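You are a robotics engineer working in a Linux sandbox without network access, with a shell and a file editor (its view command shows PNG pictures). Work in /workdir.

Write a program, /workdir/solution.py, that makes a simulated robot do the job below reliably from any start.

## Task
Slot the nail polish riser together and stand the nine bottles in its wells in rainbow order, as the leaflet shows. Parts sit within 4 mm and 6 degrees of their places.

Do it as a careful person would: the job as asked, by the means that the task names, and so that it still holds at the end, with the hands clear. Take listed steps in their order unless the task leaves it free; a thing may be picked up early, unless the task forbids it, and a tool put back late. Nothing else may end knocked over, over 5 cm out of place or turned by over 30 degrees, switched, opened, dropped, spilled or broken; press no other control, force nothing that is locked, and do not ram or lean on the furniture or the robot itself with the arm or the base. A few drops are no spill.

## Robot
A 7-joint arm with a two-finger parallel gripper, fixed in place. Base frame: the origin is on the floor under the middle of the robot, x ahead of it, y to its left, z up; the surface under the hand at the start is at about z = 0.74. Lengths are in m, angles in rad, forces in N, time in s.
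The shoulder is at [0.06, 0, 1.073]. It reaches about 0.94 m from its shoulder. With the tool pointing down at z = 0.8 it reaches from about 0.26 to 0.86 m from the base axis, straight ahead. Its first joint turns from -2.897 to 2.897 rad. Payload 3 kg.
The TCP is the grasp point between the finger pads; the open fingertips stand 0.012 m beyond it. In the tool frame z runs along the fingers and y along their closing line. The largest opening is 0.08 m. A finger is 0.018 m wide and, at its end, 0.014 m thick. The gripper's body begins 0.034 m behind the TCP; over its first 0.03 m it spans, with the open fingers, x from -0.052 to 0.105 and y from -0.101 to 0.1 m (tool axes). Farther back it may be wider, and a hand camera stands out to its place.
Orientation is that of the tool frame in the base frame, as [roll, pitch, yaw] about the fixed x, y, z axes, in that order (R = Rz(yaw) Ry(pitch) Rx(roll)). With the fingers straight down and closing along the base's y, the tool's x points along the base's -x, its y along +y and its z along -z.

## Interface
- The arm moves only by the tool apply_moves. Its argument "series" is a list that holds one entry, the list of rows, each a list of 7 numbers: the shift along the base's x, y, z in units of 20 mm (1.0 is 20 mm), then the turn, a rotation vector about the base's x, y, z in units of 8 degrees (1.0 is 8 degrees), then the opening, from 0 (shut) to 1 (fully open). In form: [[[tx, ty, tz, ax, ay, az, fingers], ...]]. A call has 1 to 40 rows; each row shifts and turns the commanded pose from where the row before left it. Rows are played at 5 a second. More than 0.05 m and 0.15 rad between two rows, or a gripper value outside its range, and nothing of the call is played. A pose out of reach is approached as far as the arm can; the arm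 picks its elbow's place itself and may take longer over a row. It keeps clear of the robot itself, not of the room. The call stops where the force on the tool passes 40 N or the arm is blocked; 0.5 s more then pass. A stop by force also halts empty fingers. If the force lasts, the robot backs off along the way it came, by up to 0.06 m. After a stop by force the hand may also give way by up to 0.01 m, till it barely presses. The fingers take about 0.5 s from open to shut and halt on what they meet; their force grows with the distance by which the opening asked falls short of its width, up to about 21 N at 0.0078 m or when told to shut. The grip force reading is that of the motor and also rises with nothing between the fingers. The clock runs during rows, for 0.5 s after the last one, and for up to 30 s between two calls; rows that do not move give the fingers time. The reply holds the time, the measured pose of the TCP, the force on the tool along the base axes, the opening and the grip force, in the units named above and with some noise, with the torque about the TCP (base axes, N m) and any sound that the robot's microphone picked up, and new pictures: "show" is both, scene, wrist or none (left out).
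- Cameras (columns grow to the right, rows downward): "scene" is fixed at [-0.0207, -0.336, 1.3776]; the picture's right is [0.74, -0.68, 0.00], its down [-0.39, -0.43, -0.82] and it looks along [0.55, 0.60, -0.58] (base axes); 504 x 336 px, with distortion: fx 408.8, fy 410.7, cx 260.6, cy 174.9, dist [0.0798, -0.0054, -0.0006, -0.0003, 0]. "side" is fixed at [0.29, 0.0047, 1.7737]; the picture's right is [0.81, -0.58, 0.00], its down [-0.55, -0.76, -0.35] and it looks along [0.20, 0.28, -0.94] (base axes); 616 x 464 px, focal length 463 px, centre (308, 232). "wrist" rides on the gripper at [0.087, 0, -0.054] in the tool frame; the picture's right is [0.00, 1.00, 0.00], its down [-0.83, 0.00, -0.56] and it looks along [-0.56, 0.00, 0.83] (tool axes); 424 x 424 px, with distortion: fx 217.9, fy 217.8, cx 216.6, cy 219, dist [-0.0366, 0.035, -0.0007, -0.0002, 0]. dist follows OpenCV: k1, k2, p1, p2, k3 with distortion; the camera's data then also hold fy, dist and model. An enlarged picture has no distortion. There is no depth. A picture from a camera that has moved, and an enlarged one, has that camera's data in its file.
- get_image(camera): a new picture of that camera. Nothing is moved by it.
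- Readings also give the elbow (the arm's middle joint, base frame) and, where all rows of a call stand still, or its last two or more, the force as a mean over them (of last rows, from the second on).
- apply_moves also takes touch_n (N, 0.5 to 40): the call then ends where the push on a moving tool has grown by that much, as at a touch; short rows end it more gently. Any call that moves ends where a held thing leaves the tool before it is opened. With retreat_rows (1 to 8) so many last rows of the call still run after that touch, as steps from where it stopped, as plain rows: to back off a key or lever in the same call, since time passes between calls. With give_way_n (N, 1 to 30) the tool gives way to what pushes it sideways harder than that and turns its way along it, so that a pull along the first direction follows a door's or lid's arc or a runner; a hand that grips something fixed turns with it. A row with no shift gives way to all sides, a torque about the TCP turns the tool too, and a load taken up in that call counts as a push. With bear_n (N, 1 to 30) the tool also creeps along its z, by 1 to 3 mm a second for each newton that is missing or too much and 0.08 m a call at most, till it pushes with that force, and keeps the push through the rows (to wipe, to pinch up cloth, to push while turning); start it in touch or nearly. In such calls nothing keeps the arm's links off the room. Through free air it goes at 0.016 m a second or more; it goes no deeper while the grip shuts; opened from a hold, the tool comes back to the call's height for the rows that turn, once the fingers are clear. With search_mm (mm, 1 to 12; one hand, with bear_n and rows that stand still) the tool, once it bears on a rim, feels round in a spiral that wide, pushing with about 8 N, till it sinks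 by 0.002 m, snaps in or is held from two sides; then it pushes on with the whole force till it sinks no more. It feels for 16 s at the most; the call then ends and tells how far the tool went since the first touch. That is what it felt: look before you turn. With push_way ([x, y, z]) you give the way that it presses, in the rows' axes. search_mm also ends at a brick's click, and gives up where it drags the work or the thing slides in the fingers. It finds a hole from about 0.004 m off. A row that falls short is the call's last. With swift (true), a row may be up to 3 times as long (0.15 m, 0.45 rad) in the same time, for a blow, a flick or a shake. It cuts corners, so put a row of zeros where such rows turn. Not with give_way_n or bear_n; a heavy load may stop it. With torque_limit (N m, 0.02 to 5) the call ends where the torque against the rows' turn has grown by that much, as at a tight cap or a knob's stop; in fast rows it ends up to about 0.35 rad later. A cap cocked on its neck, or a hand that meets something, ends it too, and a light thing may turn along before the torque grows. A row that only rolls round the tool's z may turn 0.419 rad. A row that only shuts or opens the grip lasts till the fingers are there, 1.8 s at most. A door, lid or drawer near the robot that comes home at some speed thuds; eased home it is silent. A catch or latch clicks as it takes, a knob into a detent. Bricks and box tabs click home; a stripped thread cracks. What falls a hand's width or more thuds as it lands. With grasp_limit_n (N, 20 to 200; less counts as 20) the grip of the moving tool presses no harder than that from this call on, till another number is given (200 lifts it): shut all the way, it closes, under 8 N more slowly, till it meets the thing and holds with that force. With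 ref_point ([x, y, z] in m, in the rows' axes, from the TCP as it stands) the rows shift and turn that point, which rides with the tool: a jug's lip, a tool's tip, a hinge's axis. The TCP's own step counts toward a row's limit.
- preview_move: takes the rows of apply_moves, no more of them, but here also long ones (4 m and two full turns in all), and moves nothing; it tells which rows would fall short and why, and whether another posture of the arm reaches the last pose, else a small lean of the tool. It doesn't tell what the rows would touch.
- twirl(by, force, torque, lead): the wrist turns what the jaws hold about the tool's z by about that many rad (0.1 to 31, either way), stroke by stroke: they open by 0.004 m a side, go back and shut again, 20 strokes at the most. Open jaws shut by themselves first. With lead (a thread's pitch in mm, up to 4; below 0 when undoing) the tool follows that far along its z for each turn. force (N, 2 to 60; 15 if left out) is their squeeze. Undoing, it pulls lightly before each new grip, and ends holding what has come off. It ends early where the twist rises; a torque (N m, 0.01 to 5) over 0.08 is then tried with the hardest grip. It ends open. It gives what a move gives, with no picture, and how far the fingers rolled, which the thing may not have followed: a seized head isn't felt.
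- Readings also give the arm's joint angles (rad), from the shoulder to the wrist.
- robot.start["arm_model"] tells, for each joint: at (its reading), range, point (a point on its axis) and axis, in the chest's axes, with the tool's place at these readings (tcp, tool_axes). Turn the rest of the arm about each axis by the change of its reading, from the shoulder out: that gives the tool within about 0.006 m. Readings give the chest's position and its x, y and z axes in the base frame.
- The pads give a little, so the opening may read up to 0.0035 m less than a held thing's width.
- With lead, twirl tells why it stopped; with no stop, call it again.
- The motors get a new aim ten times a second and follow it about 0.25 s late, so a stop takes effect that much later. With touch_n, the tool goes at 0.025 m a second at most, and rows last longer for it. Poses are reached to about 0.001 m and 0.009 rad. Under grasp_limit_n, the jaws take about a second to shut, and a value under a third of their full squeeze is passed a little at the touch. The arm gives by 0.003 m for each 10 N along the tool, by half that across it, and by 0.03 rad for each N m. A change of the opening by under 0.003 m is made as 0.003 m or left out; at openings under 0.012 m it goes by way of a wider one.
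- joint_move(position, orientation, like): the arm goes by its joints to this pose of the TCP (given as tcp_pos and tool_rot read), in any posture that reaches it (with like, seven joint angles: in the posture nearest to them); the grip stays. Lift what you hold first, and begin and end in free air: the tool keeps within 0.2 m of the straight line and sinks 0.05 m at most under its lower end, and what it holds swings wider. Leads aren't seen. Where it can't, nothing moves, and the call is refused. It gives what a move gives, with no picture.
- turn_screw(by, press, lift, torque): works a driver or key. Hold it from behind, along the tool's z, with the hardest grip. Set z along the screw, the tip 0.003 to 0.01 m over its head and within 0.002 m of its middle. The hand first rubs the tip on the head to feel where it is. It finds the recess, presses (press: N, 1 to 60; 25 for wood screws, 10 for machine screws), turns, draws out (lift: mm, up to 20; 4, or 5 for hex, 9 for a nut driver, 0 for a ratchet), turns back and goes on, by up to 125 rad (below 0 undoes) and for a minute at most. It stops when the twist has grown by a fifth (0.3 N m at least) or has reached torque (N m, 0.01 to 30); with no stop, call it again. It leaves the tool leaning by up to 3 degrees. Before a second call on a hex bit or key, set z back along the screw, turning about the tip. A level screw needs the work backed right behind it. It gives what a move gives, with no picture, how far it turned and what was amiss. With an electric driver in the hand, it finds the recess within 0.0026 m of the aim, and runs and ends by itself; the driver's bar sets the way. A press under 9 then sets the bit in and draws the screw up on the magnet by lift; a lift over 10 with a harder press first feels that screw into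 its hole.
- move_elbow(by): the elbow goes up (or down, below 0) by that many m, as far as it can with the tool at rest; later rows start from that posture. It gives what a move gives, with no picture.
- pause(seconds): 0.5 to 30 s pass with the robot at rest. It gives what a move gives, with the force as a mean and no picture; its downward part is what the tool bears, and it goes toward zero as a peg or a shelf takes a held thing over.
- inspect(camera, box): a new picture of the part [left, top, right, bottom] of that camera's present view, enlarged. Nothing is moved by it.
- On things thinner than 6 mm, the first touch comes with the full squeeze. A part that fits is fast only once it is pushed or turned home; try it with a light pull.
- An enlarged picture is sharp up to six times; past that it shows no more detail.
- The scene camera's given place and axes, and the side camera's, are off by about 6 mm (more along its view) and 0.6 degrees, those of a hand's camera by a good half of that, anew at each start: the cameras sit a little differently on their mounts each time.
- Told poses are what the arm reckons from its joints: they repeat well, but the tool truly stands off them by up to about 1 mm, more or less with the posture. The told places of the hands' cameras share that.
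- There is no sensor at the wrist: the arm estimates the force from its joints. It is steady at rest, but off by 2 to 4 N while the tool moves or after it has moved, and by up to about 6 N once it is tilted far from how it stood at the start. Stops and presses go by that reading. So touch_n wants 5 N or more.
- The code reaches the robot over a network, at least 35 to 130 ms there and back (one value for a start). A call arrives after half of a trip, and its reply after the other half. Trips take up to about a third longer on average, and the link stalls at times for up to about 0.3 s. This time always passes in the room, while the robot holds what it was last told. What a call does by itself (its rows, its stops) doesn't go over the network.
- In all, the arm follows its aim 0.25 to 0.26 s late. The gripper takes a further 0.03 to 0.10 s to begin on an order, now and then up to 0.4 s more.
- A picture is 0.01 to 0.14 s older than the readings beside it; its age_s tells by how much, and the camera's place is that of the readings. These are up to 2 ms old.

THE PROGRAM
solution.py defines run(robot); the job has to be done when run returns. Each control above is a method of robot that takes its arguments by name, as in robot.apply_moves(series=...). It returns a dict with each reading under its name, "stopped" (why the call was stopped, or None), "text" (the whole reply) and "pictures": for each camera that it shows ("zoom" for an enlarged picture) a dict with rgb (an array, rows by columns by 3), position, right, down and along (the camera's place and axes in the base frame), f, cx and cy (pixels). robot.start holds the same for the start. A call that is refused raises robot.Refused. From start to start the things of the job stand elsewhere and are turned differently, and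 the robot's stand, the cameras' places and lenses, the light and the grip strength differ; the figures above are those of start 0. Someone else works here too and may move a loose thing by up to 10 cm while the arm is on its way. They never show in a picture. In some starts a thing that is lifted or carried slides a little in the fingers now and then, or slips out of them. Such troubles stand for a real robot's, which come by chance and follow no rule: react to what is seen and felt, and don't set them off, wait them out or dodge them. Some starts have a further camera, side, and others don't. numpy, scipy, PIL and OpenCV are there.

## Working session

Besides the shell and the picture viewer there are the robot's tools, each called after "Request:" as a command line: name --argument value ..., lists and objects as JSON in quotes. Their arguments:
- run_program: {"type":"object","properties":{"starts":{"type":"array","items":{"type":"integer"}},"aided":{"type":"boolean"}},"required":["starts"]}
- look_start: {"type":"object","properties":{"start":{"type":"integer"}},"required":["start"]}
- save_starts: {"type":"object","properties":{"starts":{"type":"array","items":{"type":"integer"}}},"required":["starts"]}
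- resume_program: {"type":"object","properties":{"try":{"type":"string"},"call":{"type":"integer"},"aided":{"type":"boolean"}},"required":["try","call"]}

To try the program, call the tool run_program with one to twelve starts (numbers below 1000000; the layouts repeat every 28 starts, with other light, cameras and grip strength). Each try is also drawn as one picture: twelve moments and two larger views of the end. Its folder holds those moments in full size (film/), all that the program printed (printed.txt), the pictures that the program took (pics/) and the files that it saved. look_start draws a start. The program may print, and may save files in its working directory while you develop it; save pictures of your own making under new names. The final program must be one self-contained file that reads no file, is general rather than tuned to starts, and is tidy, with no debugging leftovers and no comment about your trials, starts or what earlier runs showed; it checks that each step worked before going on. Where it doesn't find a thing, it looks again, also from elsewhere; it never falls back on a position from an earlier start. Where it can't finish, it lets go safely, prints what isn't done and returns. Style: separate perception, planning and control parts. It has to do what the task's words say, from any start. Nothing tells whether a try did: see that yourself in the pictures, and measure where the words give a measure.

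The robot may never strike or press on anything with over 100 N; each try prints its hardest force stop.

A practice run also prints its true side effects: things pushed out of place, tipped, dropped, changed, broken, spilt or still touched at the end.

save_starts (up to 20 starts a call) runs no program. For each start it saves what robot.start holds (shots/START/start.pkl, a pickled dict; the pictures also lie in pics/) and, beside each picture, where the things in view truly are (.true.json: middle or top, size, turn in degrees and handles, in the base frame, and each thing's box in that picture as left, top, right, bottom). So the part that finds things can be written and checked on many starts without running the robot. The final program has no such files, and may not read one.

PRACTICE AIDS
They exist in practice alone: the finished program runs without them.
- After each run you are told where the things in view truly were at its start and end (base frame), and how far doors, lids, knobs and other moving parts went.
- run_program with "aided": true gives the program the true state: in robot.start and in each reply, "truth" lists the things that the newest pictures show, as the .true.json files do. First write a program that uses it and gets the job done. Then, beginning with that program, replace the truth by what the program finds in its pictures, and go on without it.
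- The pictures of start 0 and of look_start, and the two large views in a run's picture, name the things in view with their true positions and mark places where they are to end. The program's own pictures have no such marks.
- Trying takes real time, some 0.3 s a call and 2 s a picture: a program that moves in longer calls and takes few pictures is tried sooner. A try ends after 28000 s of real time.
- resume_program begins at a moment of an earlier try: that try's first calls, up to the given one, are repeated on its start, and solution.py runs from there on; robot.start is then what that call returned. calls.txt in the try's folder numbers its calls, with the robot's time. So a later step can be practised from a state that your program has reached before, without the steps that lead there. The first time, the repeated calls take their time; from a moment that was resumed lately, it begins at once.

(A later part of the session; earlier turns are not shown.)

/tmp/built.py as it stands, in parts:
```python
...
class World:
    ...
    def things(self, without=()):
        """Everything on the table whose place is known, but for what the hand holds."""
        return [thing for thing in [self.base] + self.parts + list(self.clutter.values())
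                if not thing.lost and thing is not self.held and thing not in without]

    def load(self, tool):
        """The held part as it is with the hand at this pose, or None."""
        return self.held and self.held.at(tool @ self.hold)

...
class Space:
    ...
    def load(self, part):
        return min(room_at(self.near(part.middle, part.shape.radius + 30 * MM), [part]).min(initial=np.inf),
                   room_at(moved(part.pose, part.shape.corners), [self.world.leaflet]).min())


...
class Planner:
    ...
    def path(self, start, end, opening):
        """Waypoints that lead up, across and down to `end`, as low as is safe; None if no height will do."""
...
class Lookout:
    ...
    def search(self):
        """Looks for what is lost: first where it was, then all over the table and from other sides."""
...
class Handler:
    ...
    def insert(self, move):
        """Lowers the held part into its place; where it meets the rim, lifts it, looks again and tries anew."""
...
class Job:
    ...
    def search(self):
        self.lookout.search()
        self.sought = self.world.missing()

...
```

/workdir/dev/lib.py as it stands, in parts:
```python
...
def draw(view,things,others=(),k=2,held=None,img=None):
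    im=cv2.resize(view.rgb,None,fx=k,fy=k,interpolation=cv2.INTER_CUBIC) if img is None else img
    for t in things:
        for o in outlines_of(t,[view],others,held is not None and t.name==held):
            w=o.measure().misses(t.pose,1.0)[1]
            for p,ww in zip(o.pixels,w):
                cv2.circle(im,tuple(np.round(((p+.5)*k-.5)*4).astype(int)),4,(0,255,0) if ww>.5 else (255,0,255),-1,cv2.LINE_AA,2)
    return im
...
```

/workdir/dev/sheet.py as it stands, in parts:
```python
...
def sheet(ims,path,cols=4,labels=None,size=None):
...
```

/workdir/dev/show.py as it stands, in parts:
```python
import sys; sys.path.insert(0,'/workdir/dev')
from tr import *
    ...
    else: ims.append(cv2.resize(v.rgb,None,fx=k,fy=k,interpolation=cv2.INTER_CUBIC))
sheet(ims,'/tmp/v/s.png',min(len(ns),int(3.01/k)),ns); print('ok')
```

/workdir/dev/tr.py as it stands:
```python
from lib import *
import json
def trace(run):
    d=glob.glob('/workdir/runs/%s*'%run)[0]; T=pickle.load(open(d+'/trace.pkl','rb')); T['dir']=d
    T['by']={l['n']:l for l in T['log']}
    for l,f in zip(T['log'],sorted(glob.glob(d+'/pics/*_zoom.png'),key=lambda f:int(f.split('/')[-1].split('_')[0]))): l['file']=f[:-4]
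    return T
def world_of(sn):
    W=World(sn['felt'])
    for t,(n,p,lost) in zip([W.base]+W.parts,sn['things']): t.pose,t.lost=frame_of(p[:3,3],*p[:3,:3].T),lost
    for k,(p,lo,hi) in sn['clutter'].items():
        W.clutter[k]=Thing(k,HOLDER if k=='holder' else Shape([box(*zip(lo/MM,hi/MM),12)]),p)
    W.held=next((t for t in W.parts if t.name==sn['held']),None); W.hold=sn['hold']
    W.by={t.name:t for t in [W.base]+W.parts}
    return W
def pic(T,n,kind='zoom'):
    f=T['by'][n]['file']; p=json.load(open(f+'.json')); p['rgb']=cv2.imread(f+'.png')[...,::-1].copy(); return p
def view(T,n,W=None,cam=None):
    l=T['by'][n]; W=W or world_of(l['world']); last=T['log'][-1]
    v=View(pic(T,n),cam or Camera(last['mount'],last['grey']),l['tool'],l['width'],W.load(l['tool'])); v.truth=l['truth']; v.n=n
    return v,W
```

Request:
run_program --starts '[0,1,3,4,5,6,8,10,13,14,18,24]' --aided true

```text
start 0: the program ran to its end; ended at 2825 s after 715 calls; force stops 0; side effects: none; picture: runs/018_start0/film.png
truly, at the start (base frame, m): riser base middle [0.606, 0.251, 0.756], turned 173.0 degrees; stepped side panel middle [0.567, -0.121, 0.803], turned -90.0 degrees; stepped side panel middle [0.567, -0.169, 0.803], turned -90.0 degrees; riser shelf middle [0.444, 0.522, 0.754], turned -46.0 degrees; riser shelf middle [0.588, 0.52, 0.756], turned -90.0 degrees; riser shelf middle [0.693, 0.495, 0.756], turned -83.0 degrees; polish bottle middle [0.582, 0.012, 0.787], turned -7.0 degrees; polish bottle middle [0.618, -0.065, 0.787], turned 116.0 degrees; polish bottle middle [0.518, 0.016, 0.787], turned -48.0 degrees; polish bottle middle [0.643, 0.064, 0.787], turned 34.0 degrees; polish bottle middle [0.363, 0.127, 0.779], turned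 13.0 degrees; polish bottle middle [0.405, -0.026, 0.779], turned 70.0 degrees; polish bottle middle [0.521, -0.073, 0.787], turned 105.0 degrees; polish bottle middle [0.392, 0.037, 0.779], turned 112.0 degrees; polish bottle middle [0.629, 0.006, 0.787], turned -90.0 degrees; beige felt board middle [0.66, 0.24, 0.744], turned -90.0 degrees
truly, at the end (base frame, m): riser base middle [0.606, 0.251, 0.756], turned 173.0 degrees; stepped side panel middle [0.711, 0.238, 0.804], turned -7.0 degrees; stepped side panel middle [0.502, 0.263, 0.804], turned -7.0 degrees; riser shelf middle [0.607, 0.25, 0.816], turned 173.0 degrees; riser shelf middle [0.6, 0.202, 0.786], turned -7.0 degrees; riser shelf middle [0.612, 0.301, 0.846], turned -7.0 degrees; polish bottle middle [0.553, 0.307, 0.883], turned -16.0 degrees; polish bottle middle [0.613, 0.302, 0.883], turned 117.0 degrees; polish bottle middle [0.673, 0.294, 0.883], turned -57.0 degrees; polish bottle middle [0.547, 0.258, 0.853], turned 51.0 degrees; polish bottle middle [0.368, 0.126, 0.779], turned 15.0 degrees; polish bottle middle [0.666, 0.243, 0.853], turned 22.0 degrees; polish bottle middle [0.521, -0.073, 0.787], turned 105.0 degrees; polish bottle middle [0.392, 0.037, 0.779], turned 112.0 degrees; polish bottle middle [0.629, 0.006, 0.787], turned -90.0 degrees; panel holder middle [0.577, -0.145, 0.756], turned -90.0 degrees
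Setback: teal won't go into its place
Setback: stopped in row 3: the held thing left the tool; the commanded pose is now the measured one
Setback: the next part can't be seen or can't be got at
Setback: the hand fell short
Setback: the next part can't be seen or can't be got at
Setback: the next part can't be seen or can't be got at
Setback: the next part can't be seen or can't be got at
Setback: the next part can't be seen or can't be got at
Setback: the next part can't be seen or can't be got at
Setback: the next part can't be seen or can't be got at
Setback: the next part can't be seen or can't be got at
Setback: the next part can't be seen or can't be got at
Setback: the next part can't be seen or can't be got at
Setback: the next part can't be seen or can't be got at
Setback: there is no free way
Setback: there is no free way
Setback: the next part can't be seen or can't be got at
  _plain_run(Proxy())
    ~~~~~~~~~~^^^^^^^^^
  File "solution.py", line 1949, in run
    job.work()
    ~~~~~~~~^^
  File "solution.py", line 1927, in work
    if self.step():
       ~~~~~~~~~^^
  File "solution.py", line 1904, in step
    self.search()
    ~~~~~~~~~~~^^
  File "solution.py", line 1885, in search
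    self.lookout.search()
    ~~~~~~~~~~~~~~~~~~~^^
  File "solution.py", line 1703, in search
    world.find(views, thorough=True)
    ~~~~~~~~~~^^^^^^^^^^^^^^^^^^^^^^
  File "solution.py", line 1988, in g
    r = f(self, *a, **k)
  File "solution.py", line 1132, in find
    poses = find_parts(shape, views, self.felt, others, len(wanted), levels[:3] if odd else levels, odd) if wanted else []
            ~~~~~~~~~~^^^^^^^^^^^^^^^^^^^^^^^^^^^^^^^^^^^^^^^^^^^^^^^^^^^^^^^^^^^^^^^^^^^^^^^^^^^^^^^^^^
  File "solution.py", line 853, in find_parts
    for score, pose in scan(views, table_grid(felt), pattern, level, tries, others if odd else ()):
                       ~~~~^^^^^^^^^^^^^^^^^^^^^^^^^^^^^^^^^^^^^^^^^^^^^^^^^^^^^^^^^^^^^^^^^^^^^^^
  File "solution.py", line 825, in scan
    layers = {z: grid.blend(views, lambda view: tint(view, pattern.tint), level + z)[0] for z in set(heights)}
                 ~~~~~~~~~~^^^^^^^^^^^^^^^^^^^^^^^^^^^^^^^^^^^^^^^^^^^^^^^^^^^^^^^^^
  File "solution.py", line 483, in blend
    images, masks = zip(*(self.redraw(view, image_of(view), z) for view in views))
    ^^^^^^^^^^^^^
ValueError: not enough values to unpack (expected 2, got 0)

start 1: the program ran to its end; ended at 517 s after 263 calls; force stops 0; side effects: none; picture: runs/018_start1/film.png
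truly, at the start (base frame, m): riser base middle [0.645, 0.214, 0.756], turned 178.0 degrees; stepped side panel middle [0.617, -0.171, 0.803], turned -90.0 degrees; stepped side panel middle [0.617, -0.219, 0.803], turned -90.0 degrees; riser shelf middle [0.478, 0.421, 0.753], turned -20.0 degrees; riser shelf middle [0.638, 0.47, 0.756], turned -90.0 degrees; riser shelf middle [0.715, 0.47, 0.756], turned -90.0 degrees; polish bottle middle [0.463, -0.003, 0.779], turned 178.0 degrees; polish bottle middle [0.608, -0.119, 0.787], turned -58.0 degrees; polish bottle middle [0.682, 0.025, 0.787], turned -164.0 degrees; polish bottle middle [0.381, -0.011, 0.779], turned -2.0 degrees; polish bottle middle [0.417, 0.076, 0.779], turned 13.0 degrees; polish bottle middle [0.617, -0.042, 0.787], turned -45.0 degrees; polish bottle middle [0.658, 0.092, 0.787], turned 92.0 degrees; polish bottle middle [0.683, -0.032, 0.787], turned 21.0 degrees; polish bottle middle [0.558, 0.028, 0.787], turned -26.0 degrees; beige felt board middle [0.71, 0.19, 0.744], turned -90.0 degrees
truly, at the end (base frame, m): riser base middle [0.645, 0.214, 0.756], turned 178.0 degrees; stepped side panel middle [0.54, 0.217, 0.804], turned -2.0 degrees; stepped side panel middle [0.75, 0.211, 0.804], turned -2.0 degrees; riser shelf middle [0.644, 0.164, 0.786], turned -2.0 degrees; riser shelf middle [0.646, 0.214, 0.816], turned 178.0 degrees; riser shelf middle [0.648, 0.265, 0.846], turned 178.0 degrees; polish bottle middle [0.588, 0.266, 0.883], turned 176.0 degrees; polish bottle middle [0.648, 0.265, 0.883], turned -49.0 degrees; polish bottle middle [0.708, 0.263, 0.883], turned 147.0 degrees; polish bottle middle [0.586, 0.217, 0.853], turned -78.0 degrees; polish bottle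 middle [0.645, 0.214, 0.853], turned -104.0 degrees; polish bottle middle [0.706, 0.213, 0.853], turned -110.0 degrees; polish bottle middle [0.584, 0.165, 0.823], turned 158.0 degrees; polish bottle middle [0.644, 0.165, 0.823], turned 97.0 degrees; polish bottle middle [0.703, 0.163, 0.823], turned -76.0 degrees; beige felt board middle [0.71, 0.19, 0.744], turned -90.0 degrees
Setback: the hand fell short
Setback: stopped in row 3: the held thing left the tool; the commanded pose is now the measured one
The riser is built and the nine bottles stand in rainbow order.

start 3: the program ran to its end; ended at 476 s after 248 calls; force stops 0; side effects: none; picture: runs/018_start3/film.png
truly, at the start (base frame, m): riser base middle [0.584, 0.236, 0.756], turned -177.0 degrees; stepped side panel middle [0.617, -0.121, 0.803], turned -90.0 degrees; stepped side panel middle [0.617, -0.169, 0.803], turned -90.0 degrees; riser shelf middle [0.451, 0.499, 0.748], turned -82.0 degrees; riser shelf middle [0.638, 0.52, 0.756], turned -90.0 degrees; riser shelf middle [0.715, 0.52, 0.756], turned -90.0 degrees; polish bottle middle [0.617, 0.006, 0.787], turned -90.0 degrees; polish bottle middle [0.679, -0.056, 0.787], turned -90.0 degrees; polish bottle middle [0.555, 0.068, 0.787], turned -90.0 degrees; polish bottle middle [0.58, -0.058, 0.787], turned 93.0 degrees; polish bottle middle [0.439, 0.024, 0.779], turned -33.0 degrees; polish bottle middle [0.555, 0.006, 0.787], turned -90.0 degrees; polish bottle middle [0.635, 0.069, 0.787], turned 163.0 degrees; polish bottle middle [0.466, 0.079, 0.779], turned 108.0 degrees; polish bottle middle [0.679, 0.006, 0.787], turned -90.0 degrees; beige felt board middle [0.71, 0.24, 0.744], turned -90.0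 degrees
truly, at the end (base frame, m): riser base middle [0.584, 0.236, 0.756], turned -177.0 degrees; stepped side panel middle [0.479, 0.23, 0.804], turned 4.0 degrees; stepped side panel middle [0.689, 0.243, 0.804], turned 3.0 degrees; riser shelf middle [0.588, 0.187, 0.786], turned -176.0 degrees; riser shelf middle [0.585, 0.236, 0.816], turned -176.0 degrees; riser shelf middle [0.581, 0.286, 0.846], turned 4.0 degrees; polish bottle middle [0.522, 0.282, 0.883], turned -101.0 degrees; polish bottle middle [0.581, 0.286, 0.883], turned -53.0 degrees; polish bottle middle [0.641, 0.289, 0.883], turned -123.0 degrees; polish bottle middle [0.525, 0.233, 0.853], turned 148.0 degrees; polish bottle middle [0.585, 0.237, 0.853], turned -92.0 degrees; polish bottle middle [0.645, 0.239, 0.853], turned -162.0 degrees; polish bottle middle [0.528, 0.183, 0.823], turned -155.0 degrees; polish bottle middle [0.588, 0.187, 0.823], turned 177.0 degrees; polish bottle middle [0.647, 0.19, 0.823], turned -147.0 degrees; beige felt board middle [0.71, 0.24, 0.744], turned -90.0 degrees
The riser is built and the nine bottles stand in rainbow order.

start 4: the program ran to its end; ended at 884 s after 516 calls; force stops 0; side effects: none; picture: runs/018_start4/film.png
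truly, at the start (base frame, m): riser base middle [0.577, 0.29, 0.756], turned -90.0 degrees; stepped side panel middle [0.567, -0.071, 0.803], turned -90.0 degrees; stepped side panel middle [0.567, -0.119, 0.803], turned -90.0 degrees; riser shelf middle [0.388, 0.511, 0.748], turned 72.0 degrees; riser shelf middle [0.585, 0.638, 0.756], turned -88.0 degrees; riser shelf middle [0.715, 0.579, 0.756], turned -117.0 degrees; polish bottle middle [0.372, 0.155, 0.779], turned -145.0 degrees; polish bottle middle [0.633, -0.023, 0.787], turned 22.0 degrees; polish bottle middle [0.42, 0.135, 0.755], turned -89.0 degrees; polish bottle middle [0.567, -0.006, 0.787], turned -90.0 degrees; polish bottle middle [0.465, 0.053, 0.779], turned -103.0 degrees; polish bottle middle [0.567, 0.081, 0.787], turned -95.0 degrees; polish bottle middle [0.373, 0.08, 0.779], turned 135.0 degrees; polish bottle middle [0.505, -0.006, 0.787], turned -90.0 degrees; polish bottle middle [0.624, 0.11, 0.787], turned -115.0 degrees; beige felt board middle [0.66, 0.29, 0.744], turned -90.0 degrees
truly, at the end (base frame, m): riser base middle [0.578, 0.29, 0.756], turned -90.0 degrees; stepped side panel middle [0.577, 0.396, 0.804], turned -90.0 degrees; stepped side panel middle [0.578, 0.186, 0.804], turned -90.0 degrees; riser shelf middle [0.528, 0.291, 0.786], turned 90.0 degrees; riser shelf middle [0.577, 0.29, 0.816], turned -90.0 degrees; riser shelf middle [0.628, 0.29, 0.846], turned -90.0 degrees; polish bottle middle [0.628, 0.351, 0.883], turned 117.0 degrees; polish bottle middle [0.629, 0.29, 0.883], turned -36.0 degrees; polish bottle middle [0.629, 0.23, 0.883], turned -131.0 degrees; polish bottle middle [0.578, 0.35, 0.853], turned 63.0 degrees; polish bottle middle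 [0.578, 0.291, 0.853], turned -6.0 degrees; polish bottle middle [0.578, 0.231, 0.853], turned 92.0 degrees; polish bottle middle [0.529, 0.35, 0.823], turned -56.0 degrees; polish bottle middle [0.529, 0.29, 0.823], turned -89.0 degrees; polish bottle middle [0.528, 0.23, 0.823], turned 176.0 degrees; beige felt board middle [0.66, 0.29, 0.744], turned -90.0 degrees
Setback: green isn't seen in the hand
Setback: green isn't seen in the hand
Setback: green isn't seen in the hand
Setback: green isn't seen in the hand
Setback: green isn't seen in the hand
Setback: teal isn't seen in the hand
Setback: teal isn't seen in the hand
Setback: teal isn't seen in the hand
Setback: teal isn't seen in the hand
Setback: teal isn't seen in the hand
Setback: teal isn't seen in the hand
Setback: teal isn't seen in the hand
Setback: teal isn't seen in the hand
Setback: teal isn't seen in the hand
Setback: teal isn't seen in the hand
The riser is built and the nine bottles stand in rainbow order.

start 5: the program ran to its end; ended at 473 s after 248 calls; force stops 0; side effects: none; picture: runs/018_start5/film.png
truly, at the start (base frame, m): riser base middle [0.536, 0.274, 0.756], turned 175.0 degrees; stepped side panel middle [0.567, -0.121, 0.803], turned -90.0 degrees; stepped side panel middle [0.567, -0.169, 0.803], turned -90.0 degrees; riser shelf middle [0.445, 0.53, 0.753], turned -123.0 degrees; riser shelf middle [0.588, 0.52, 0.756], turned -90.0 degrees; riser shelf middle [0.665, 0.52, 0.756], turned -90.0 degrees; polish bottle middle [0.573, 0.055, 0.787], turned -96.0 degrees; polish bottle middle [0.629, -0.056, 0.787], turned -90.0 degrees; polish bottle middle [0.467, 0.124, 0.779], turned -177.0 degrees; polish bottle middle [0.506, -0.032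, 0.787], turned 118.0 degrees; polish bottle middle [0.629, 0.068, 0.787], turned -90.0 degrees; polish bottle middle [0.401, 0.131, 0.779], turned 37.0 degrees; polish bottle middle [0.343, 0.081, 0.779], turned 26.0 degrees; polish bottle middle [0.426, 0.019, 0.779], turned 121.0 degrees; polish bottle middle [0.629, 0.006, 0.787], turned -90.0 degrees; beige felt board middle [0.66, 0.24, 0.744], turned -90.0 degrees
truly, at the end (base frame, m): riser base middle [0.536, 0.274, 0.756], turned 175.0 degrees; stepped side panel middle [0.432, 0.284, 0.804], turned -5.0 degrees; stepped side panel middle [0.641, 0.265, 0.804], turned -5.0 degrees; riser shelf middle [0.532, 0.225, 0.786], turned 175.0 degrees; riser shelf middle [0.537, 0.275, 0.816], turned 175.0 degrees; riser shelf middle [0.542, 0.325, 0.846], turned 175.0 degrees; polish bottle middle [0.483, 0.331, 0.883], turned -106.0 degrees; polish bottle middle [0.542, 0.324, 0.883], turned -61.0 degrees; polish bottle middle [0.602, 0.319, 0.883], turned 178.0 degrees; polish bottle middle [0.478, 0.28, 0.853], turned 163.0 degrees; polish bottle middle [0.537, 0.276, 0.853], turned -55.0 degrees; polish bottle middle [0.597, 0.269, 0.853], turned -31.0 degrees; polish bottle middle [0.473, 0.229, 0.823], turned -68.0 degrees; polish bottle middle [0.533, 0.225, 0.823], turned 9.0 degrees; polish bottle middle [0.592, 0.22, 0.823], turned -20.0 degrees; beige felt board middle [0.66, 0.24, 0.744], turned -90.0 degrees
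The riser is built and the nine bottles stand in rainbow order.

start 6: the program ran to its end; ended at 862 s after 534 calls; force stops 0; side effects: none; picture: runs/018_start6/film.png
truly, at the start (base frame, m): riser base middle [0.577, 0.29, 0.756], turned -90.0 degrees; stepped side panel middle [0.567, -0.071, 0.803], turned -90.0 degrees; stepped side panel middle [0.567, -0.119, 0.803], turned -90.0 degrees; riser shelf middle [0.422, 0.49, 0.753], turned -161.0 degrees; riser shelf middle [0.588, 0.57, 0.756], turned -90.0 degrees; riser shelf middle [0.714, 0.547, 0.756], turned 96.0 degrees; polish bottle middle [0.381, 0.016, 0.779], turned 26.0 degrees; polish bottle middle [0.621, 0.025, 0.787], turned -89.0 degrees; polish bottle middle [0.499, 0.07, 0.787], turned -177.0 degrees; polish bottle middle [0.426, 0.084, 0.779], turned -52.0 degrees; polish bottle middle [0.629, 0.118, 0.787], turned -90.0 degrees; polish bottle middle [0.503, 0.015, 0.787], turned -19.0 degrees; polish bottle middle [0.567, 0.118, 0.787], turned -90.0 degrees; polish bottle middle [0.371, 0.168, 0.779], turned -95.0 degrees; polish bottle middle [0.554, 0.069, 0.787], turned -162.0 degrees; beige felt board middle [0.66, 0.29, 0.744], turned -90.0 degrees
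truly, at the end (base frame, m): riser base middle [0.578, 0.29, 0.756], turned -90.0 degrees; stepped side panel middle [0.578, 0.395, 0.804], turned -90.0 degrees; stepped side panel middle [0.578, 0.185, 0.804], turned -90.0 degrees; riser shelf middle [0.578, 0.291, 0.816], turned 90.0 degrees; riser shelf middle [0.528, 0.291, 0.786], turned -90.0 degrees; riser shelf middle [0.628, 0.29, 0.846], turned 90.0 degrees; polish bottle middle [0.627, 0.349, 0.883], turned -48.0 degrees; polish bottle middle [0.627, 0.29, 0.883], turned -151.0 degrees; polish bottle middle [0.628, 0.23, 0.883], turned 72.0 degrees; polish bottle middle [0.578, 0.351, 0.853], turned 74.0 degrees; polish bottle middle [0.578, 0.291, 0.853], turned -129.0 degrees; polish bottle middle [0.577, 0.231, 0.853], turned 174.0 degrees; polish bottle middle [0.528, 0.351, 0.823], turned -162.0 degrees; polish bottle middle [0.528, 0.292, 0.823], turned 46.0 degrees; polish bottle middle [0.528, 0.231, 0.823], turned 176.0 degrees; beige felt board middle [0.66, 0.29, 0.744], turned -90.0 degrees
Setback: red won't go into its place
Setback: teal won't go into its place
Setback: teal won't go into its place
Setback: green won't go into its place
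The riser is built and the nine bottles stand in rainbow order.

start 8: the program ran to its end; ended at 522 s after 262 calls; force stops 0; side effects: none; picture: runs/018_start8/film.png
truly, at the start (base frame, m): riser base middle [0.66, 0.224, 0.756], turned 178.0 degrees; stepped side panel middle [0.617, -0.121, 0.803], turned -90.0 degrees; stepped side panel middle [0.617, -0.169, 0.803], turned -90.0 degrees; riser shelf middle [0.431, 0.49, 0.752], turned 28.0 degrees; riser shelf middle [0.638, 0.52, 0.756], turned -90.0 degrees; riser shelf middle [0.716, 0.504, 0.756], turned -98.0 degrees; polish bottle middle [0.617, 0.006, 0.787], turned -90.0 degrees; polish bottle middle [0.679, 0.061, 0.787], turned 9.0 degrees; polish bottle middle [0.478, 0.078, 0.755], turned -108.0 degrees; polish bottle middle [0.617, -0.056, 0.787], turned -90.0 degrees; polish bottle middle [0.393, 0.064, 0.779], turned 173.0 degrees; polish bottle middle [0.555, 0.006, 0.787], turned -90.0 degrees; polish bottle middle [0.463, 0.039, 0.779], turned -118.0 degrees; polish bottle middle [0.555, -0.056, 0.787], turned -90.0 degrees; polish bottle middle [0.695, 0.014, 0.787], turned 5.0 degrees; panel holder middle [0.627, -0.145, 0.756], turned -90.0 degrees
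truly, at the end (base frame, m): riser base middle [0.66, 0.224, 0.756], turned 178.0 degrees; stepped side panel middle [0.556, 0.228, 0.804], turned -2.0 degrees; stepped side panel middle [0.765, 0.219, 0.804], turned -2.0 degrees; riser shelf middle [0.659, 0.173, 0.786], turned 178.0 degrees; riser shelf middle [0.661, 0.223, 0.816], turned 178.0 degrees; riser shelf middle [0.663, 0.273, 0.846], turned 178.0 degrees; polish bottle middle [0.603, 0.274, 0.883], turned -124.0 degrees; polish bottle middle [0.664, 0.273, 0.883], turned 31.0 degrees; polish bottle middle [0.723, 0.269, 0.883], turned 159.0 degrees; polish bottle middle [0.602, 0.225, 0.853], turned -42.0 degrees; polish bottle middle [0.662, 0.223, 0.853], turned 70.0 degrees; polish bottle middle [0.722, 0.22, 0.853], turned 161.0 degrees; polish bottle middle [0.599, 0.175, 0.823], turned -81.0 degrees; polish bottle middle [0.659, 0.173, 0.823], turned -11.0 degrees; polish bottle middle [0.719, 0.17, 0.823], turned 77.0 degrees; beige felt board middle [0.71, 0.24, 0.744], turned -90.0 degrees
The riser is built and the nine bottles stand in rainbow order.

start 10: the program ran to its end; ended at 315 s after 121 calls; force stops 0; side effects: none; picture: runs/018_start10/film.png
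truly, at the start (base frame, m): riser base middle [0.491, 0.144, 0.756], turned 145.0 degrees; stepped side panel middle [0.567, -0.221, 0.803], turned -90.0 degrees; stepped side panel middle [0.567, -0.269, 0.803], turned -90.0 degrees; riser shelf middle [0.418, 0.342, 0.753], turned -1.0 degrees; riser shelf middle [0.588, 0.42, 0.756], turned -90.0 degrees; riser shelf middle [0.704, 0.335, 0.756], turned -88.0 degrees; polish bottle middle [0.433, -0.044, 0.779], turned 36.0 degrees; polish bottle middle [0.629, -0.156, 0.787], turned -90.0 degrees; polish bottle middle [0.505, -0.032, 0.787], turned -90.0 degrees; polish bottle middle [0.499, -0.145, 0.787], turned -164.0 degrees; polish bottle middle [0.629, -0.032, 0.787], turned -90.0 degrees; polish bottle middle [0.518, -0.089, 0.787], turned -103.0 degrees; polish bottle middle [0.567, -0.032, 0.787], turned -90.0 degrees; polish bottle middle [0.442, -0.134, 0.779], turned -130.0 degrees; polish bottle middle [0.6, -0.101, 0.787], turned -86.0 degrees
truly, at the end (base frame, m): riser base middle [0.474, 0.152, 0.755], turned 143.0 degrees; stepped side panel middle [0.385, 0.218, 0.799], turned -37.0 degrees; stepped side panel middle [0.391, 0.214, 0.809], turned -37.0 degrees; riser shelf middle [0.417, 0.342, 0.753], turned -1.0 degrees; riser shelf middle [0.588, 0.42, 0.756], turned -90.0 degrees; riser shelf middle [0.704, 0.335, 0.756], turned -88.0 degrees; polish bottle middle [0.433, -0.044, 0.779], turned 36.0 degrees; polish bottle middle [0.629, -0.156, 0.787], turned -90.0 degrees; polish bottle middle [0.505, -0.032, 0.787], turned -90.0 degrees; polish bottle middle [0.499, -0.145, 0.787], turned -164.0 degrees; polish bottle middle [0.629, -0.032, 0.787], turned -90.0 degrees;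 polish bottle middle [0.518, -0.089, 0.787], turned -103.0 degrees; polish bottle middle [0.567, -0.032, 0.787], turned -90.0 degrees; polish bottle middle [0.442, -0.134, 0.779], turned -130.0 degrees; polish bottle middle [0.6, -0.101, 0.787], turned -86.0 degrees; beige felt board middle [0.66, 0.14, 0.744], turned -90.0 degrees
 changed by as much as was asked; the commanded pose now lies on the row's line, as far along as the tool got
Setback: stopped in row 7: the force on the tool changed by as much as was asked; the commanded pose now lies on the row's line, as far along as the tool got
Setback: stopped in row 8: the force on the tool changed by as much as was asked; the commanded pose now lies on the row's line, as far along as the tool got
Setback: stopped in row 8: the force on the tool changed by as much as was asked; the commanded pose now lies on the row's line, as far along as the tool got
Setback: stopped in row 8: the force on the tool changed by as much as was asked; the commanded pose now lies on the row's line, as far along as the tool got
Setback: stopped in row 8: the force on the tool changed by as much as was asked; the commanded pose now lies on the row's line, as far along as the tool got
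Setback: stopped in row 7: the force on the tool changed by as much as was asked; the commanded pose now lies on the row's line, as far along as the tool got
Setback: stopped in row 7: the force on the tool changed by as much as was asked; the commanded pose now lies on the row's line, as far along as the tool got
Setback: stopped in row 7: the force on the tool changed by as much as was asked; the commanded pose now lies on the row's line, as far along as the tool got
Setback: stopped in row 8: the force on the tool changed by as much as was asked; the commanded pose now lies on the row's line, as far along as the tool got
Setback: stopped in row 8: the force on the tool changed by as much as was asked; the commanded pose now lies on the row's line, as far along as the tool got
Setback: stopped in row 7: the force on the tool changed by as much as was asked; the commanded pose now lies on the row's line, as far along as the tool got
Setback: stopped in row 7: the force on the tool changed by as much as was asked; the commanded pose now lies on the row's line, as far along as the tool got
Setback: stopped in row 8: the force on the tool changed by as much as was asked; the commanded pose now lies on the row's line, as far along as the tool got
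Setback: stopped in row 8: the force on the tool changed by as much as was asked; the commanded pose now lies on the row's line, as far along as the tool got
Stopped: it isn't getting any further. Not in place: left panel, right panel, bottom shelf, middle shelf, top shelf, red, orange, yellow, green, teal, blue, purple, pink, black.

start 13: the program ran to its end; ended at 634 s after 343 calls; force stops 0; side effects: none; picture: runs/018_start13/film.png
truly, at the start (base frame, m): riser base middle [0.351, 0.64, 0.756], turned 136.0 degrees; stepped side panel middle [0.557, 0.315, 0.803], turned -45.0 degrees; stepped side panel middle [0.591, 0.281, 0.803], turned -45.0 degrees; riser shelf middle [0.209, 0.596, 0.756], turned -42.0 degrees; riser shelf middle [0.019, 0.614, 0.748], turned 123.0 degrees; riser shelf middle [0.173, 0.838, 0.756], turned -45.0 degrees; polish bottle middle [0.34, 0.465, 0.787], turned 87.0 degrees; polish bottle middle [0.328, 0.375, 0.779], turned 117.0 degrees; polish bottle middle [0.38, 0.405, 0.787], turned -45.0 degrees; polish bottle middle [0.46, 0.405, 0.787], turned 44.0 degrees; polish bottle middle [0.412, 0.45, 0.787], turned -96.0 degrees; polish bottle middle [0.548, 0.429, 0.787], turned 143.0 degrees; polish bottle middle [0.416, 0.359, 0.787], turned -131.0 degrees; polish bottle middle [0.519, 0.348, 0.787], turned -1.0 degrees; polish bottle middle [0.34, 0.262, 0.779], turned -10.0 degrees; beige felt board middle [0.368, 0.636, 0.744], turned -45.0 degrees
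truly, at the end (base frame, m): riser base middle [0.352, 0.64, 0.756], turned 136.0 degrees; stepped side panel middle [0.276, 0.713, 0.804], turned -44.0 degrees; stepped side panel middle [0.428, 0.568, 0.804], turned -44.0 degrees; riser shelf middle [0.352, 0.642, 0.816], turned -44.0 degrees; riser shelf middle [0.318, 0.605, 0.786], turned 136.0 degrees; riser shelf middle [0.387, 0.678, 0.846], turned -44.0 degrees; polish bottle middle [0.343, 0.719, 0.883], turned 5.0 degrees; polish bottle middle [0.386, 0.677, 0.883], turned 40.0 degrees; polish bottle middle [0.431, 0.637, 0.883], turned -152.0 degrees; polish bottle middle [0.309, 0.684, 0.853], turned -146.0 degrees; polish bottle middle [0.352, 0.643, 0.853], turned 80.0 degrees; polish bottle middle [0.395, 0.601, 0.853], turned -16.0 degrees; polish bottle middle [0.274, 0.647, 0.823], turned -156.0 degrees; polish bottle middle [0.318, 0.605, 0.823], turned -2.0 degrees; polish bottle middle [0.36, 0.563, 0.823], turned -152.0 degrees; beige felt board middle [0.368, 0.636, 0.744], turned -45.0 degrees
Setback: teal isn't seen in the hand
Setback: teal isn't seen in the hand
Setback: teal isn't seen in the hand
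Setback: teal isn't seen in the hand
Setback: teal isn't seen in the hand
Setback: teal isn't seen in the hand
Setback: green isn't seen in the hand
The riser is built and the nine bottles stand in rainbow order.

start 14: the program ran to its end; ended at 486 s after 250 calls; force stops 0; side effects: none; picture: runs/018_start14/film.png
truly, at the start (base frame, m): riser base middle [0.586, 0.259, 0.756], turned 169.0 degrees; stepped side panel middle [0.567, -0.071, 0.803], turned -90.0 degrees; stepped side panel middle [0.567, -0.119, 0.803], turned -90.0 degrees; riser shelf middle [0.511, 0.57, 0.756], turned -90.0 degrees; riser shelf middle [0.588, 0.57, 0.756], turned -90.0 degrees; riser shelf middle [0.665, 0.57, 0.756], turned -90.0 degrees; polish bottle middle [0.519, -0.008, 0.787], turned 28.0 degrees; polish bottle middle [0.629, -0.006, 0.787], turned -90.0 degrees; polish bottle middle [0.505, 0.118, 0.787], turned -90.0 degrees; polish bottle middle [0.567, -0.006, 0.787], turned -90.0 degrees; polish bottle middle [0.405, 0.052, 0.781], turned 77.0 degrees; polish bottle middle [0.443, 0.053, 0.778], turned 162.0 degrees; polish bottle middle [0.567, 0.118, 0.787], turned -90.0 degrees; polish bottle middle [0.379, 0.177, 0.779], turned -172.0 degrees; polish bottle middle [0.629, 0.056, 0.787], turned -90.0 degrees
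truly, at the end (base frame, m): riser base middle [0.586, 0.259, 0.756], turned 169.0 degrees; stepped side panel middle [0.483, 0.279, 0.804], turned -11.0 degrees; stepped side panel middle [0.689, 0.239, 0.804], turned -11.0 degrees; riser shelf middle [0.596, 0.308, 0.846], turned 169.0 degrees; riser shelf middle [0.587, 0.259, 0.816], turned 169.0 degrees; riser shelf middle [0.577, 0.21, 0.786], turned -11.0 degrees; polish bottle middle [0.538, 0.32, 0.883], turned 19.0 degrees; polish bottle middle [0.597, 0.309, 0.883], turned -67.0 degrees; polish bottle middle [0.656, 0.297, 0.883], turned -114.0 degrees; polish bottle middle [0.529, 0.271, 0.853], turned -56.0 degrees; polish bottle middle [0.588, 0.259, 0.853], turned -38.0 degrees; polish bottle middle [0.647, 0.247, 0.853], turned 67.0 degrees; polish bottle middle [0.519, 0.222, 0.823], turned -67.0 degrees; polish bottle middle [0.577, 0.21, 0.823], turned 48.0 degrees; polish bottle middle [0.637, 0.199, 0.823], turned -31.0 degrees; beige felt board middle [0.66, 0.29, 0.744], turned -90.0 degrees
Setback: teal lies a little differently
The riser is built and the nine bottles stand in rainbow order.

start 18: the program ran to its end; ended at 559 s after 305 calls; force stops 0; side effects: none; picture: runs/018_start18/film.png
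truly, at the start (base frame, m): riser base middle [0.585, -0.108, 0.756], turned 98.0 degrees; stepped side panel middle [0.351, -0.451, 0.803], turned -135.0 degrees; stepped side panel middle [0.317, -0.485, 0.803], turned -135.0 degrees; riser shelf middle [0.76, 0.137, 0.754], turned 1.0 degrees; riser shelf middle [0.873, 0.013, 0.756], turned -142.0 degrees; riser shelf middle [0.933, -0.045, 0.756], turned -138.0 degrees; polish bottle middle [0.371, -0.2, 0.779], turned 124.0 degrees; polish bottle middle [0.441, -0.449, 0.787], turned -135.0 degrees; polish bottle middle [0.4, -0.408, 0.787], turned 152.0 degrees; polish bottle middle [0.403, -0.241, 0.779], turned -138.0 degrees; polish bottle middle [0.506, -0.337, 0.787], turned -149.0 degrees; polish bottle middle [0.308, -0.244, 0.779], turned 66.0 degrees; polish bottle middle [0.472, -0.305, 0.787], turned 48.0 degrees; polish bottle middle [0.393, -0.332, 0.787], turned -89.0 degrees; polish bottle middle [0.458, -0.371, 0.787], turned 58.0 degrees; panel holder middle [0.341, -0.475, 0.756], turned -135.0 degrees
truly, at the end (base frame, m): riser base middle [0.586, -0.108, 0.756], turned 98.0 degrees; stepped side panel middle [0.572, -0.004, 0.804], turned -82.0 degrees; stepped side panel middle [0.601, -0.212, 0.804], turned -82.0 degrees; riser shelf middle [0.538, -0.115, 0.786], turned -82.0 degrees; riser shelf middle [0.587, -0.107, 0.816], turned 98.0 degrees; riser shelf middle [0.637, -0.101, 0.846], turned 98.0 degrees; polish bottle middle [0.629, -0.042, 0.883], turned 70.0 degrees; polish bottle middle [0.638, -0.102, 0.883], turned 175.0 degrees; polish bottle middle [0.646, -0.161, 0.883], turned 115.0 degrees; polish bottle middle [0.579, -0.048, 0.853], turned 79.0 degrees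; polish bottle middle [0.587, -0.107, 0.853], turned -92.0 degrees; polish bottle middle [0.596, -0.167, 0.853], turned -24.0 degrees; polish bottle middle [0.53, -0.056, 0.823], turned 74.0 degrees; polish bottle middle [0.538, -0.115, 0.823], turned -61.0 degrees; polish bottle middle [0.547, -0.174, 0.823], turned -30.0 degrees; beige felt board middle [0.672, -0.262, 0.744], turned -135.0 degrees
Setback: stopped in row 3: the held thing left the tool; the commanded pose is now the measured one
Setback: stopped in row 3: the held thing left the tool; the commanded pose is now the measured one
The riser is built and the nine bottles stand in rainbow order.

start 24: the program ran to its end; ended at 789 s after 435 calls; force stops 0; side effects: none; picture: runs/018_start24/film.png
truly, at the start (base frame, m): riser base middle [0.474, 0.151, 0.755], turned 7.0 degrees; stepped side panel middle [0.567, -0.221, 0.803], turned -90.0 degrees; stepped side panel middle [0.567, -0.269, 0.803], turned -90.0 degrees; riser shelf middle [0.438, 0.444, 0.753], turned 119.0 degrees; riser shelf middle [0.588, 0.42, 0.756], turned -90.0 degrees; riser shelf middle [0.665, 0.42, 0.756], turned -90.0 degrees; polish bottle middle [0.528, -0.032, 0.787], turned -161.0 degrees; polish bottle middle [0.629, -0.156, 0.787], turned -90.0 degrees; polish bottle middle [0.396, 0.001, 0.779], turned 141.0 degrees; polish bottle middle [0.567, -0.156, 0.787], turned -90.0 degrees; polish bottle middle [0.615, -0.026, 0.787], turned -139.0 degrees; polish bottle middle [0.462, 0.0, 0.779], turned 31.0 degrees; polish bottle middle [0.429, -0.087, 0.779], turned 163.0 degrees; polish bottle middle [0.505, -0.156, 0.787], turned -90.0 degrees; polish bottle middle [0.629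, -0.094, 0.787], turned -90.0 degrees; panel holder middle [0.577, -0.245, 0.756], turned -90.0 degrees
truly, at the end (base frame, m): riser base middle [0.473, 0.151, 0.755], turned 7.0 degrees; stepped side panel middle [0.574, 0.165, 0.809], turned 7.0 degrees; stepped side panel middle [0.366, 0.138, 0.798], turned 7.0 degrees; riser shelf middle [0.461, 0.2, 0.845], turned -173.0 degrees; riser shelf middle [0.47, 0.151, 0.815], turned 7.0 degrees; riser shelf middle [0.478, 0.102, 0.786], turned 8.0 degrees; polish bottle middle [0.399, 0.192, 0.879], turned -150.0 degrees; polish bottle middle [0.46, 0.2, 0.882], turned -39.0 degrees; polish bottle middle [0.519, 0.208, 0.885], turned 73.0 degrees; polish bottle middle [0.408, 0.144, 0.849], turned 9.0 degrees; polish bottle middle [0.469, 0.151, 0.852], turned -39.0 degrees; polish bottle middle [0.528, 0.159, 0.856], turned -36.0 degrees; polish bottle middle [0.416, 0.094, 0.819], turned -89.0 degrees; polish bottle middle [0.475, 0.101, 0.823], turned 9.0 degrees; polish bottle middle [0.536, 0.109, 0.826], turned -135.0 degrees; beige felt board middle [0.66, 0.14, 0.744], turned -90.0 degrees
Setback: the riser is no longer where it was
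Setback: stopped in row 4: the held thing left the tool; the commanded pose is now the measured one
Setback: green won't go into its place
Setback: green won't go into its place
The riser is built and the nine bottles stand in rainbow order.
```

```bash
cd /workdir && cat > dev/sum.py <<'EOF'
import sys,re,glob
import numpy as np
for d in sorted(glob.glob('/workdir/runs/%s*/trace.txt'%sys.argv[1])):
    out=[];cur=None;n=0
    for l in open(d):
        w=l.split()
        if ' PICK ' in l:
            m=re.search(r'PICK (.*) -> (.*) cost',l); cur=['%s@%s'%(m.group(1).replace(' ','')+('' if m.group(2)!='None' else '>park'),w[0])]; out.append(cur)
        elif cur is None: continue
        elif ' PRESS ' in l: cur.append('%.0f'%float(w[5]))
        elif ' hold ' in l:
            v=np.array(re.search(r'\[(.*?)\]',l).group(1).split(),float)
            if w[3]=='False': cur.append('F')
            elif np.linalg.norm(v[:3])>2.5 or np.linalg.norm(v[3:])>2.5: cur.append('S%.0f/%.0f'%(np.linalg.norm(v[:3]),np.linalg.norm(v[3:])))
        elif 'SETBACK' in l: cur.append('DROP' if 'left the tool' in l else 'X')
    print(d.split('/')[-2][4:],len(out),'picks;',' '.join(c[0]+'['+' '.join(c[1:14])+']' for c in out if len(c)!=2 or not c[1].lstrip('-').isdigit())[:520])
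EOF
python dev/sum.py 018
```

```text
start0 12 picks; panel1@20[6 S0/4 5 -0] shelf3@75[S11/0 0] shelf2@91[S4/4 0] teal@187[4 5 5 5 14 5 5 14 5 4 14 5 5] teal@269[DROP X X X X X X X X X X X X]
start1 15 picks; panel2@20[S26/1 0] orange@102[2 2 X] blue@151[DROP] green@195[S3/2 2]
start10 3 picks; panel2@20[-2 X] panel1@40[X] panel1@46[X X X X X X X X X X X X X]
start13 14 picks; panel2@20[9 9 0] shelf3@62[14 1] teal@176[F X F X F X F X F X F X S4/2] green@250[S4/2 9 8 8 S3/0 10 F X 1]
start14 15 picks; teal@180[X]
start18 16 picks; shelf1@68[S1/3 14 8 16 15 16 S0/3 9 8 16 1] orange@151[DROP] blue@226[S3/1 2] pink@258[DROP]
start24 19 picks; shelf3@52[X S6/0] yellow@155[DROP] purple>park@167[] yellow@181[2 2] green@231[S3/0 12 12 13 12 13 13 13 12 13 13 X S3/3] green@299[S3/0 12 12 12 12 13 13 13 13 13 13 X S3/3]
start3 14 picks; 
start4 16 picks; panel1@36[8 0] shelf1@70[S0/4 8 0] red@120[2 3 3 3 2 3 3 3 3 2 S3/2 S3/2 2] teal>park@171[] yellow>park@185[] green@232[F X F X F X F X F X 0] teal@288[F X F X 12 12 12 12 12 12 13 13 S4/1] purple@496[S3/0 0]
start5 14 picks; shelf3@52[S5/0 1]
start6 18 picks; red@132[3 3 3 4 4 4 4 4 13 4 4 4 4] teal@246[12 12 12 12 13 12 13 13 13 13 X S4/3] teal@314[S3/1 12 12 12 12 13 13 13 S5/2 11 12 12 X] green@398[S3/0 12 12 12 13 13 13 13 13 14 14 X S5/1]
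start8 15 picks; teal>park@132[]
```

```bash
cd /workdir && grep -A9 "PICK teal" runs/018_start0/trace.txt | head -11 | cut -c1-150; grep -A9 "PICK green" runs/018_start24/trace.txt | head -11| cut -c1-150;  grep -A7 "PICK green" runs/018_start4/trace.txt | head -8| cut -c1-150; grep -A9 "PICK red" runs/018_start6/trace.txt | head -10| cut -c1-150; cat > dev/shows.py <<'EOF'
import sys; sys.path.insert(0,'/workdir/dev')
from tr import *
# shows.py o|p scale cols run:n,n run:n ...
over=sys.argv[1]=='o'; k=float(sys.argv[2]); ims=[]; labs=[]
for a in sys.argv[4:]:
    run,ns=a.split(':'); T=trace(run); keys=[l['n'] for l in T['log']]
    for n in map(int,ns.split(',')):
        n=min(x for x in keys if x>=n); v,W=view(T,n); labs.append('%s:%d'%(run.split('start')[1],n))
        if over:
            nxt=T['by'][keys[min(keys.index(n)+1,len(keys)-1)]]['world']
            if W.held and nxt['held']: W.hold=nxt['hold']
            th=W.things()+([W.load(v.tool)] if W.held else [])
            ims.append(draw(v,[t for t in th if len(t.shape.edges)],W.things(),k=k,held=W.held and W.held.name))
        else: ims.append(cv2.resize(v.rgb,None,fx=k,fy=k,interpolation=cv2.INTER_CUBIC))
sheet(ims,'/tmp/v/s.png',int(sys.argv[3]),labs); print('ok')
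EOF
sed -i "s#'/workdir/runs/%s\*'%run#'/workdir/runs/%s'%run#" dev/tr.py; python dev/shows.py o 1.1 3 018_start0:195,197 018_start24:239 018_start24:241 018_start4:240 018_start6:142
```

```text
 187   349 PICK teal -> teal cost 1.7 at [0.363 0.127 0.779] tilt 1 pick [19. 21. -0.] put [-82.  22.  -0.] open 34 real 1324s
 189   354   measure teal True m 0.90 n 138 [-1.2 -0.2 -0.4  0.   0.   0. ] err [-1.1 -0.7 -0.1] tilt 0.0/0
 191   358   measure teal True m 0.81 n 136 [ 0.1  0.  -0.4  0.   0.   0. ] err [-1.  -0.6 -0.5] tilt 0.0/0
 193   361 PUT teal -> teal
 195   366   hold True m 0.82 n 88 [ 0.9  0.  -0.4 -0.1 -0.6 -0. ] err [-0.7  1.5 -0.6] tilt 0.7/0
 195   366   riser True m 0.80 n 1082 [-0.1  0.5  0.3 -0.1  0.1  0. ] err [-0.2  0.6 -1.7] tilt 0.4/0
 195   366   measure shelf 3 True m 0.70 n 83 [-0.2  0.2  0.  -0.  -0.1 -0.1] err [-0.8  0.5 -2. ] tilt 0.5/0
 197   370   hold True m 0.72 n 92 [ 0.7  0.  -0.4  0.  -0.   0. ] err [-1.5  1.9  0.3] tilt 0.8/0
 197   370   riser True m 0.77 n 694 [-0.   0.1  0.2 -0.1 -0.1 -0. ] err [-0.2  0.7 -1.6] tilt 0.6/0
 197   370   measure shelf 3 True m 0.82 n 49 [ 0.2 -0.  -0.1 -0.  -0.   0. ] err [-0.7  0.7 -2. ] tilt 0.6/0
--
 231   496 PICK green -> green cost 1.8 at [ 0.567 -0.157  0.788] tilt 1 pick [-0.  1. -0.] put [-83.  -0.   3.] open 34 real 1768s
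 233   503   measure green True m 0.85 n 137 [-0.7  0.7  0.3  0.   0.   0. ] err [-0.3 -0.1  1.4] tilt 0.0/0
 235   508   measure green True m 0.77 n 111 [ 0.2  0.4 -0.4  0.   0.   0. ] err [-0.1  0.3  0.9] tilt 0.0/0
 237   510 PUT green -> green
 239   515   hold True m 0.83 n 107 [-0.2 -0.1  0.3  0.1 -0.1 -0. ] err [-0.7 -0.  -0.1] tilt 3.1/3
 239   515   riser True m 0.75 n 973 [-0.2  1.2  0.1  0.2  0.1  0.3] err [-0.2  0.5  1.5] tilt 3.0/3
 239   515   measure shelf 2 True m 0.83 n 67 [ 0.2  0.2 -0.1 -0.   0.1 -0.1] err [-0.9  0.7  0.8] tilt 3.3/3
 241   519   hold True m 0.23 n 30 [ 2.5  0.1 -1.4  0.1  0.3 -0. ] err [-0.9  2.3  1.4] tilt 3.0/3
 241   519   riser True m 0.76 n 416 [-0.3 -0.   0.2  0.1  0.1 -0.1] err [-0.5  0.4  1.7] tilt 2.8/3
 241   519   measure shelf 2 True m 0.91 n 27 [-0.4  0.2  0.   0.   0.1  0. ] err [-0.6  0.3  1.1] tilt 3.3/3
--
 232   458 PICK green -> green cost 0.3 at [ 0.567 -0.006  0.787] tilt 1 pick [14.  1. -0.] put [180.  -0.   0.] open 34 real 1773s
 234   465   measure green True m 0.88 n 137 [-0.9 -0.2  0.2  0.   0.   0. ] err [-0.8 -0.1  0.7] tilt 0.0/0
 236   470   measure green True m 0.79 n 138 [ 0.1  0.5 -0.4  0.   0.   0. ] err [-0.7  0.4  0.3] tilt 0.0/0
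 238   472 PUT green -> green
 240   479   hold True m 0.88 n 104 [-0.1  0.1  0.8  0.  -0.5 -0. ] err [ 1.1  0.7 -0.8] tilt 0.7/0
 240   479   riser True m 0.72 n 862 [ 0.3  0.6  0.4  0.1 -0.2  0.2] err [ 1.6  0.8 -0. ] tilt 0.4/0
 240   479   measure shelf 1 True m 0.86 n 90 [ 0.2 -0.3 -0.2  0.  -0.2 -0. ] err [ 1.4  0.4 -0.3] tilt 0.3/0
 242   483   hold True m 0.21 n 30 [ 1.   0.1 -0.5  0.   0.9 -0. ] err [ 2.3  0.4 -0.1] tilt 0.2/0
 132   283 PICK red -> red cost 1.6 at [0.38  0.016 0.78 ] tilt 0 pick [17. 22. -0.] put [-75.  22.   0.] open 34 real 1080s
 134   289   measure red True m 0.93 n 137 [-0.2  0.  -0.   0.   0.   0. ] err [-1.  -0.3  0.9] tilt 0.0/0
 136   294   measure red True m 0.84 n 136 [0.1 0.3 0.3 0.  0.  0. ] err [-0.9 -0.   1.1] tilt 0.0/0
 138   296 PUT red -> red
 140   301   hold True m 0.80 n 89 [ 0.7 -0.3  0.1 -0.4 -0.5 -0.2] err [-0.9  1.1  1.6] tilt 1.0/1
 140   301   riser True m 0.82 n 520 [ 0.1 -0.3 -0.4 -0.3  0.  -0.1] err [-0.4 -0.5 -0.2] tilt 0.1/0
 140   301   measure shelf 2 True m 0.89 n 74 [ 0.  0.  0.  0.  0. -0.] err [-1.3 -0.4 -0. ] tilt 0.1/0
 142   305   hold True m 0.73 n 94 [ 0.7 -0.2 -0.5  0.2 -0.2  0.1] err [-1.   1.5  2.1] tilt 0.5/0
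 142   305   riser True m 0.89 n 485 [ 0.   0.3  0.3  0.1 -0.   0. ] err [-0.1 -0.5  0.1] tilt 0.2/0
 142   305   measure shelf 2 True m 0.96 n 65 [-0.   0.1  0.  -0.  -0.   0. ] err [-1.1 -0.3  0.4] tilt 0.1/0
ok
```

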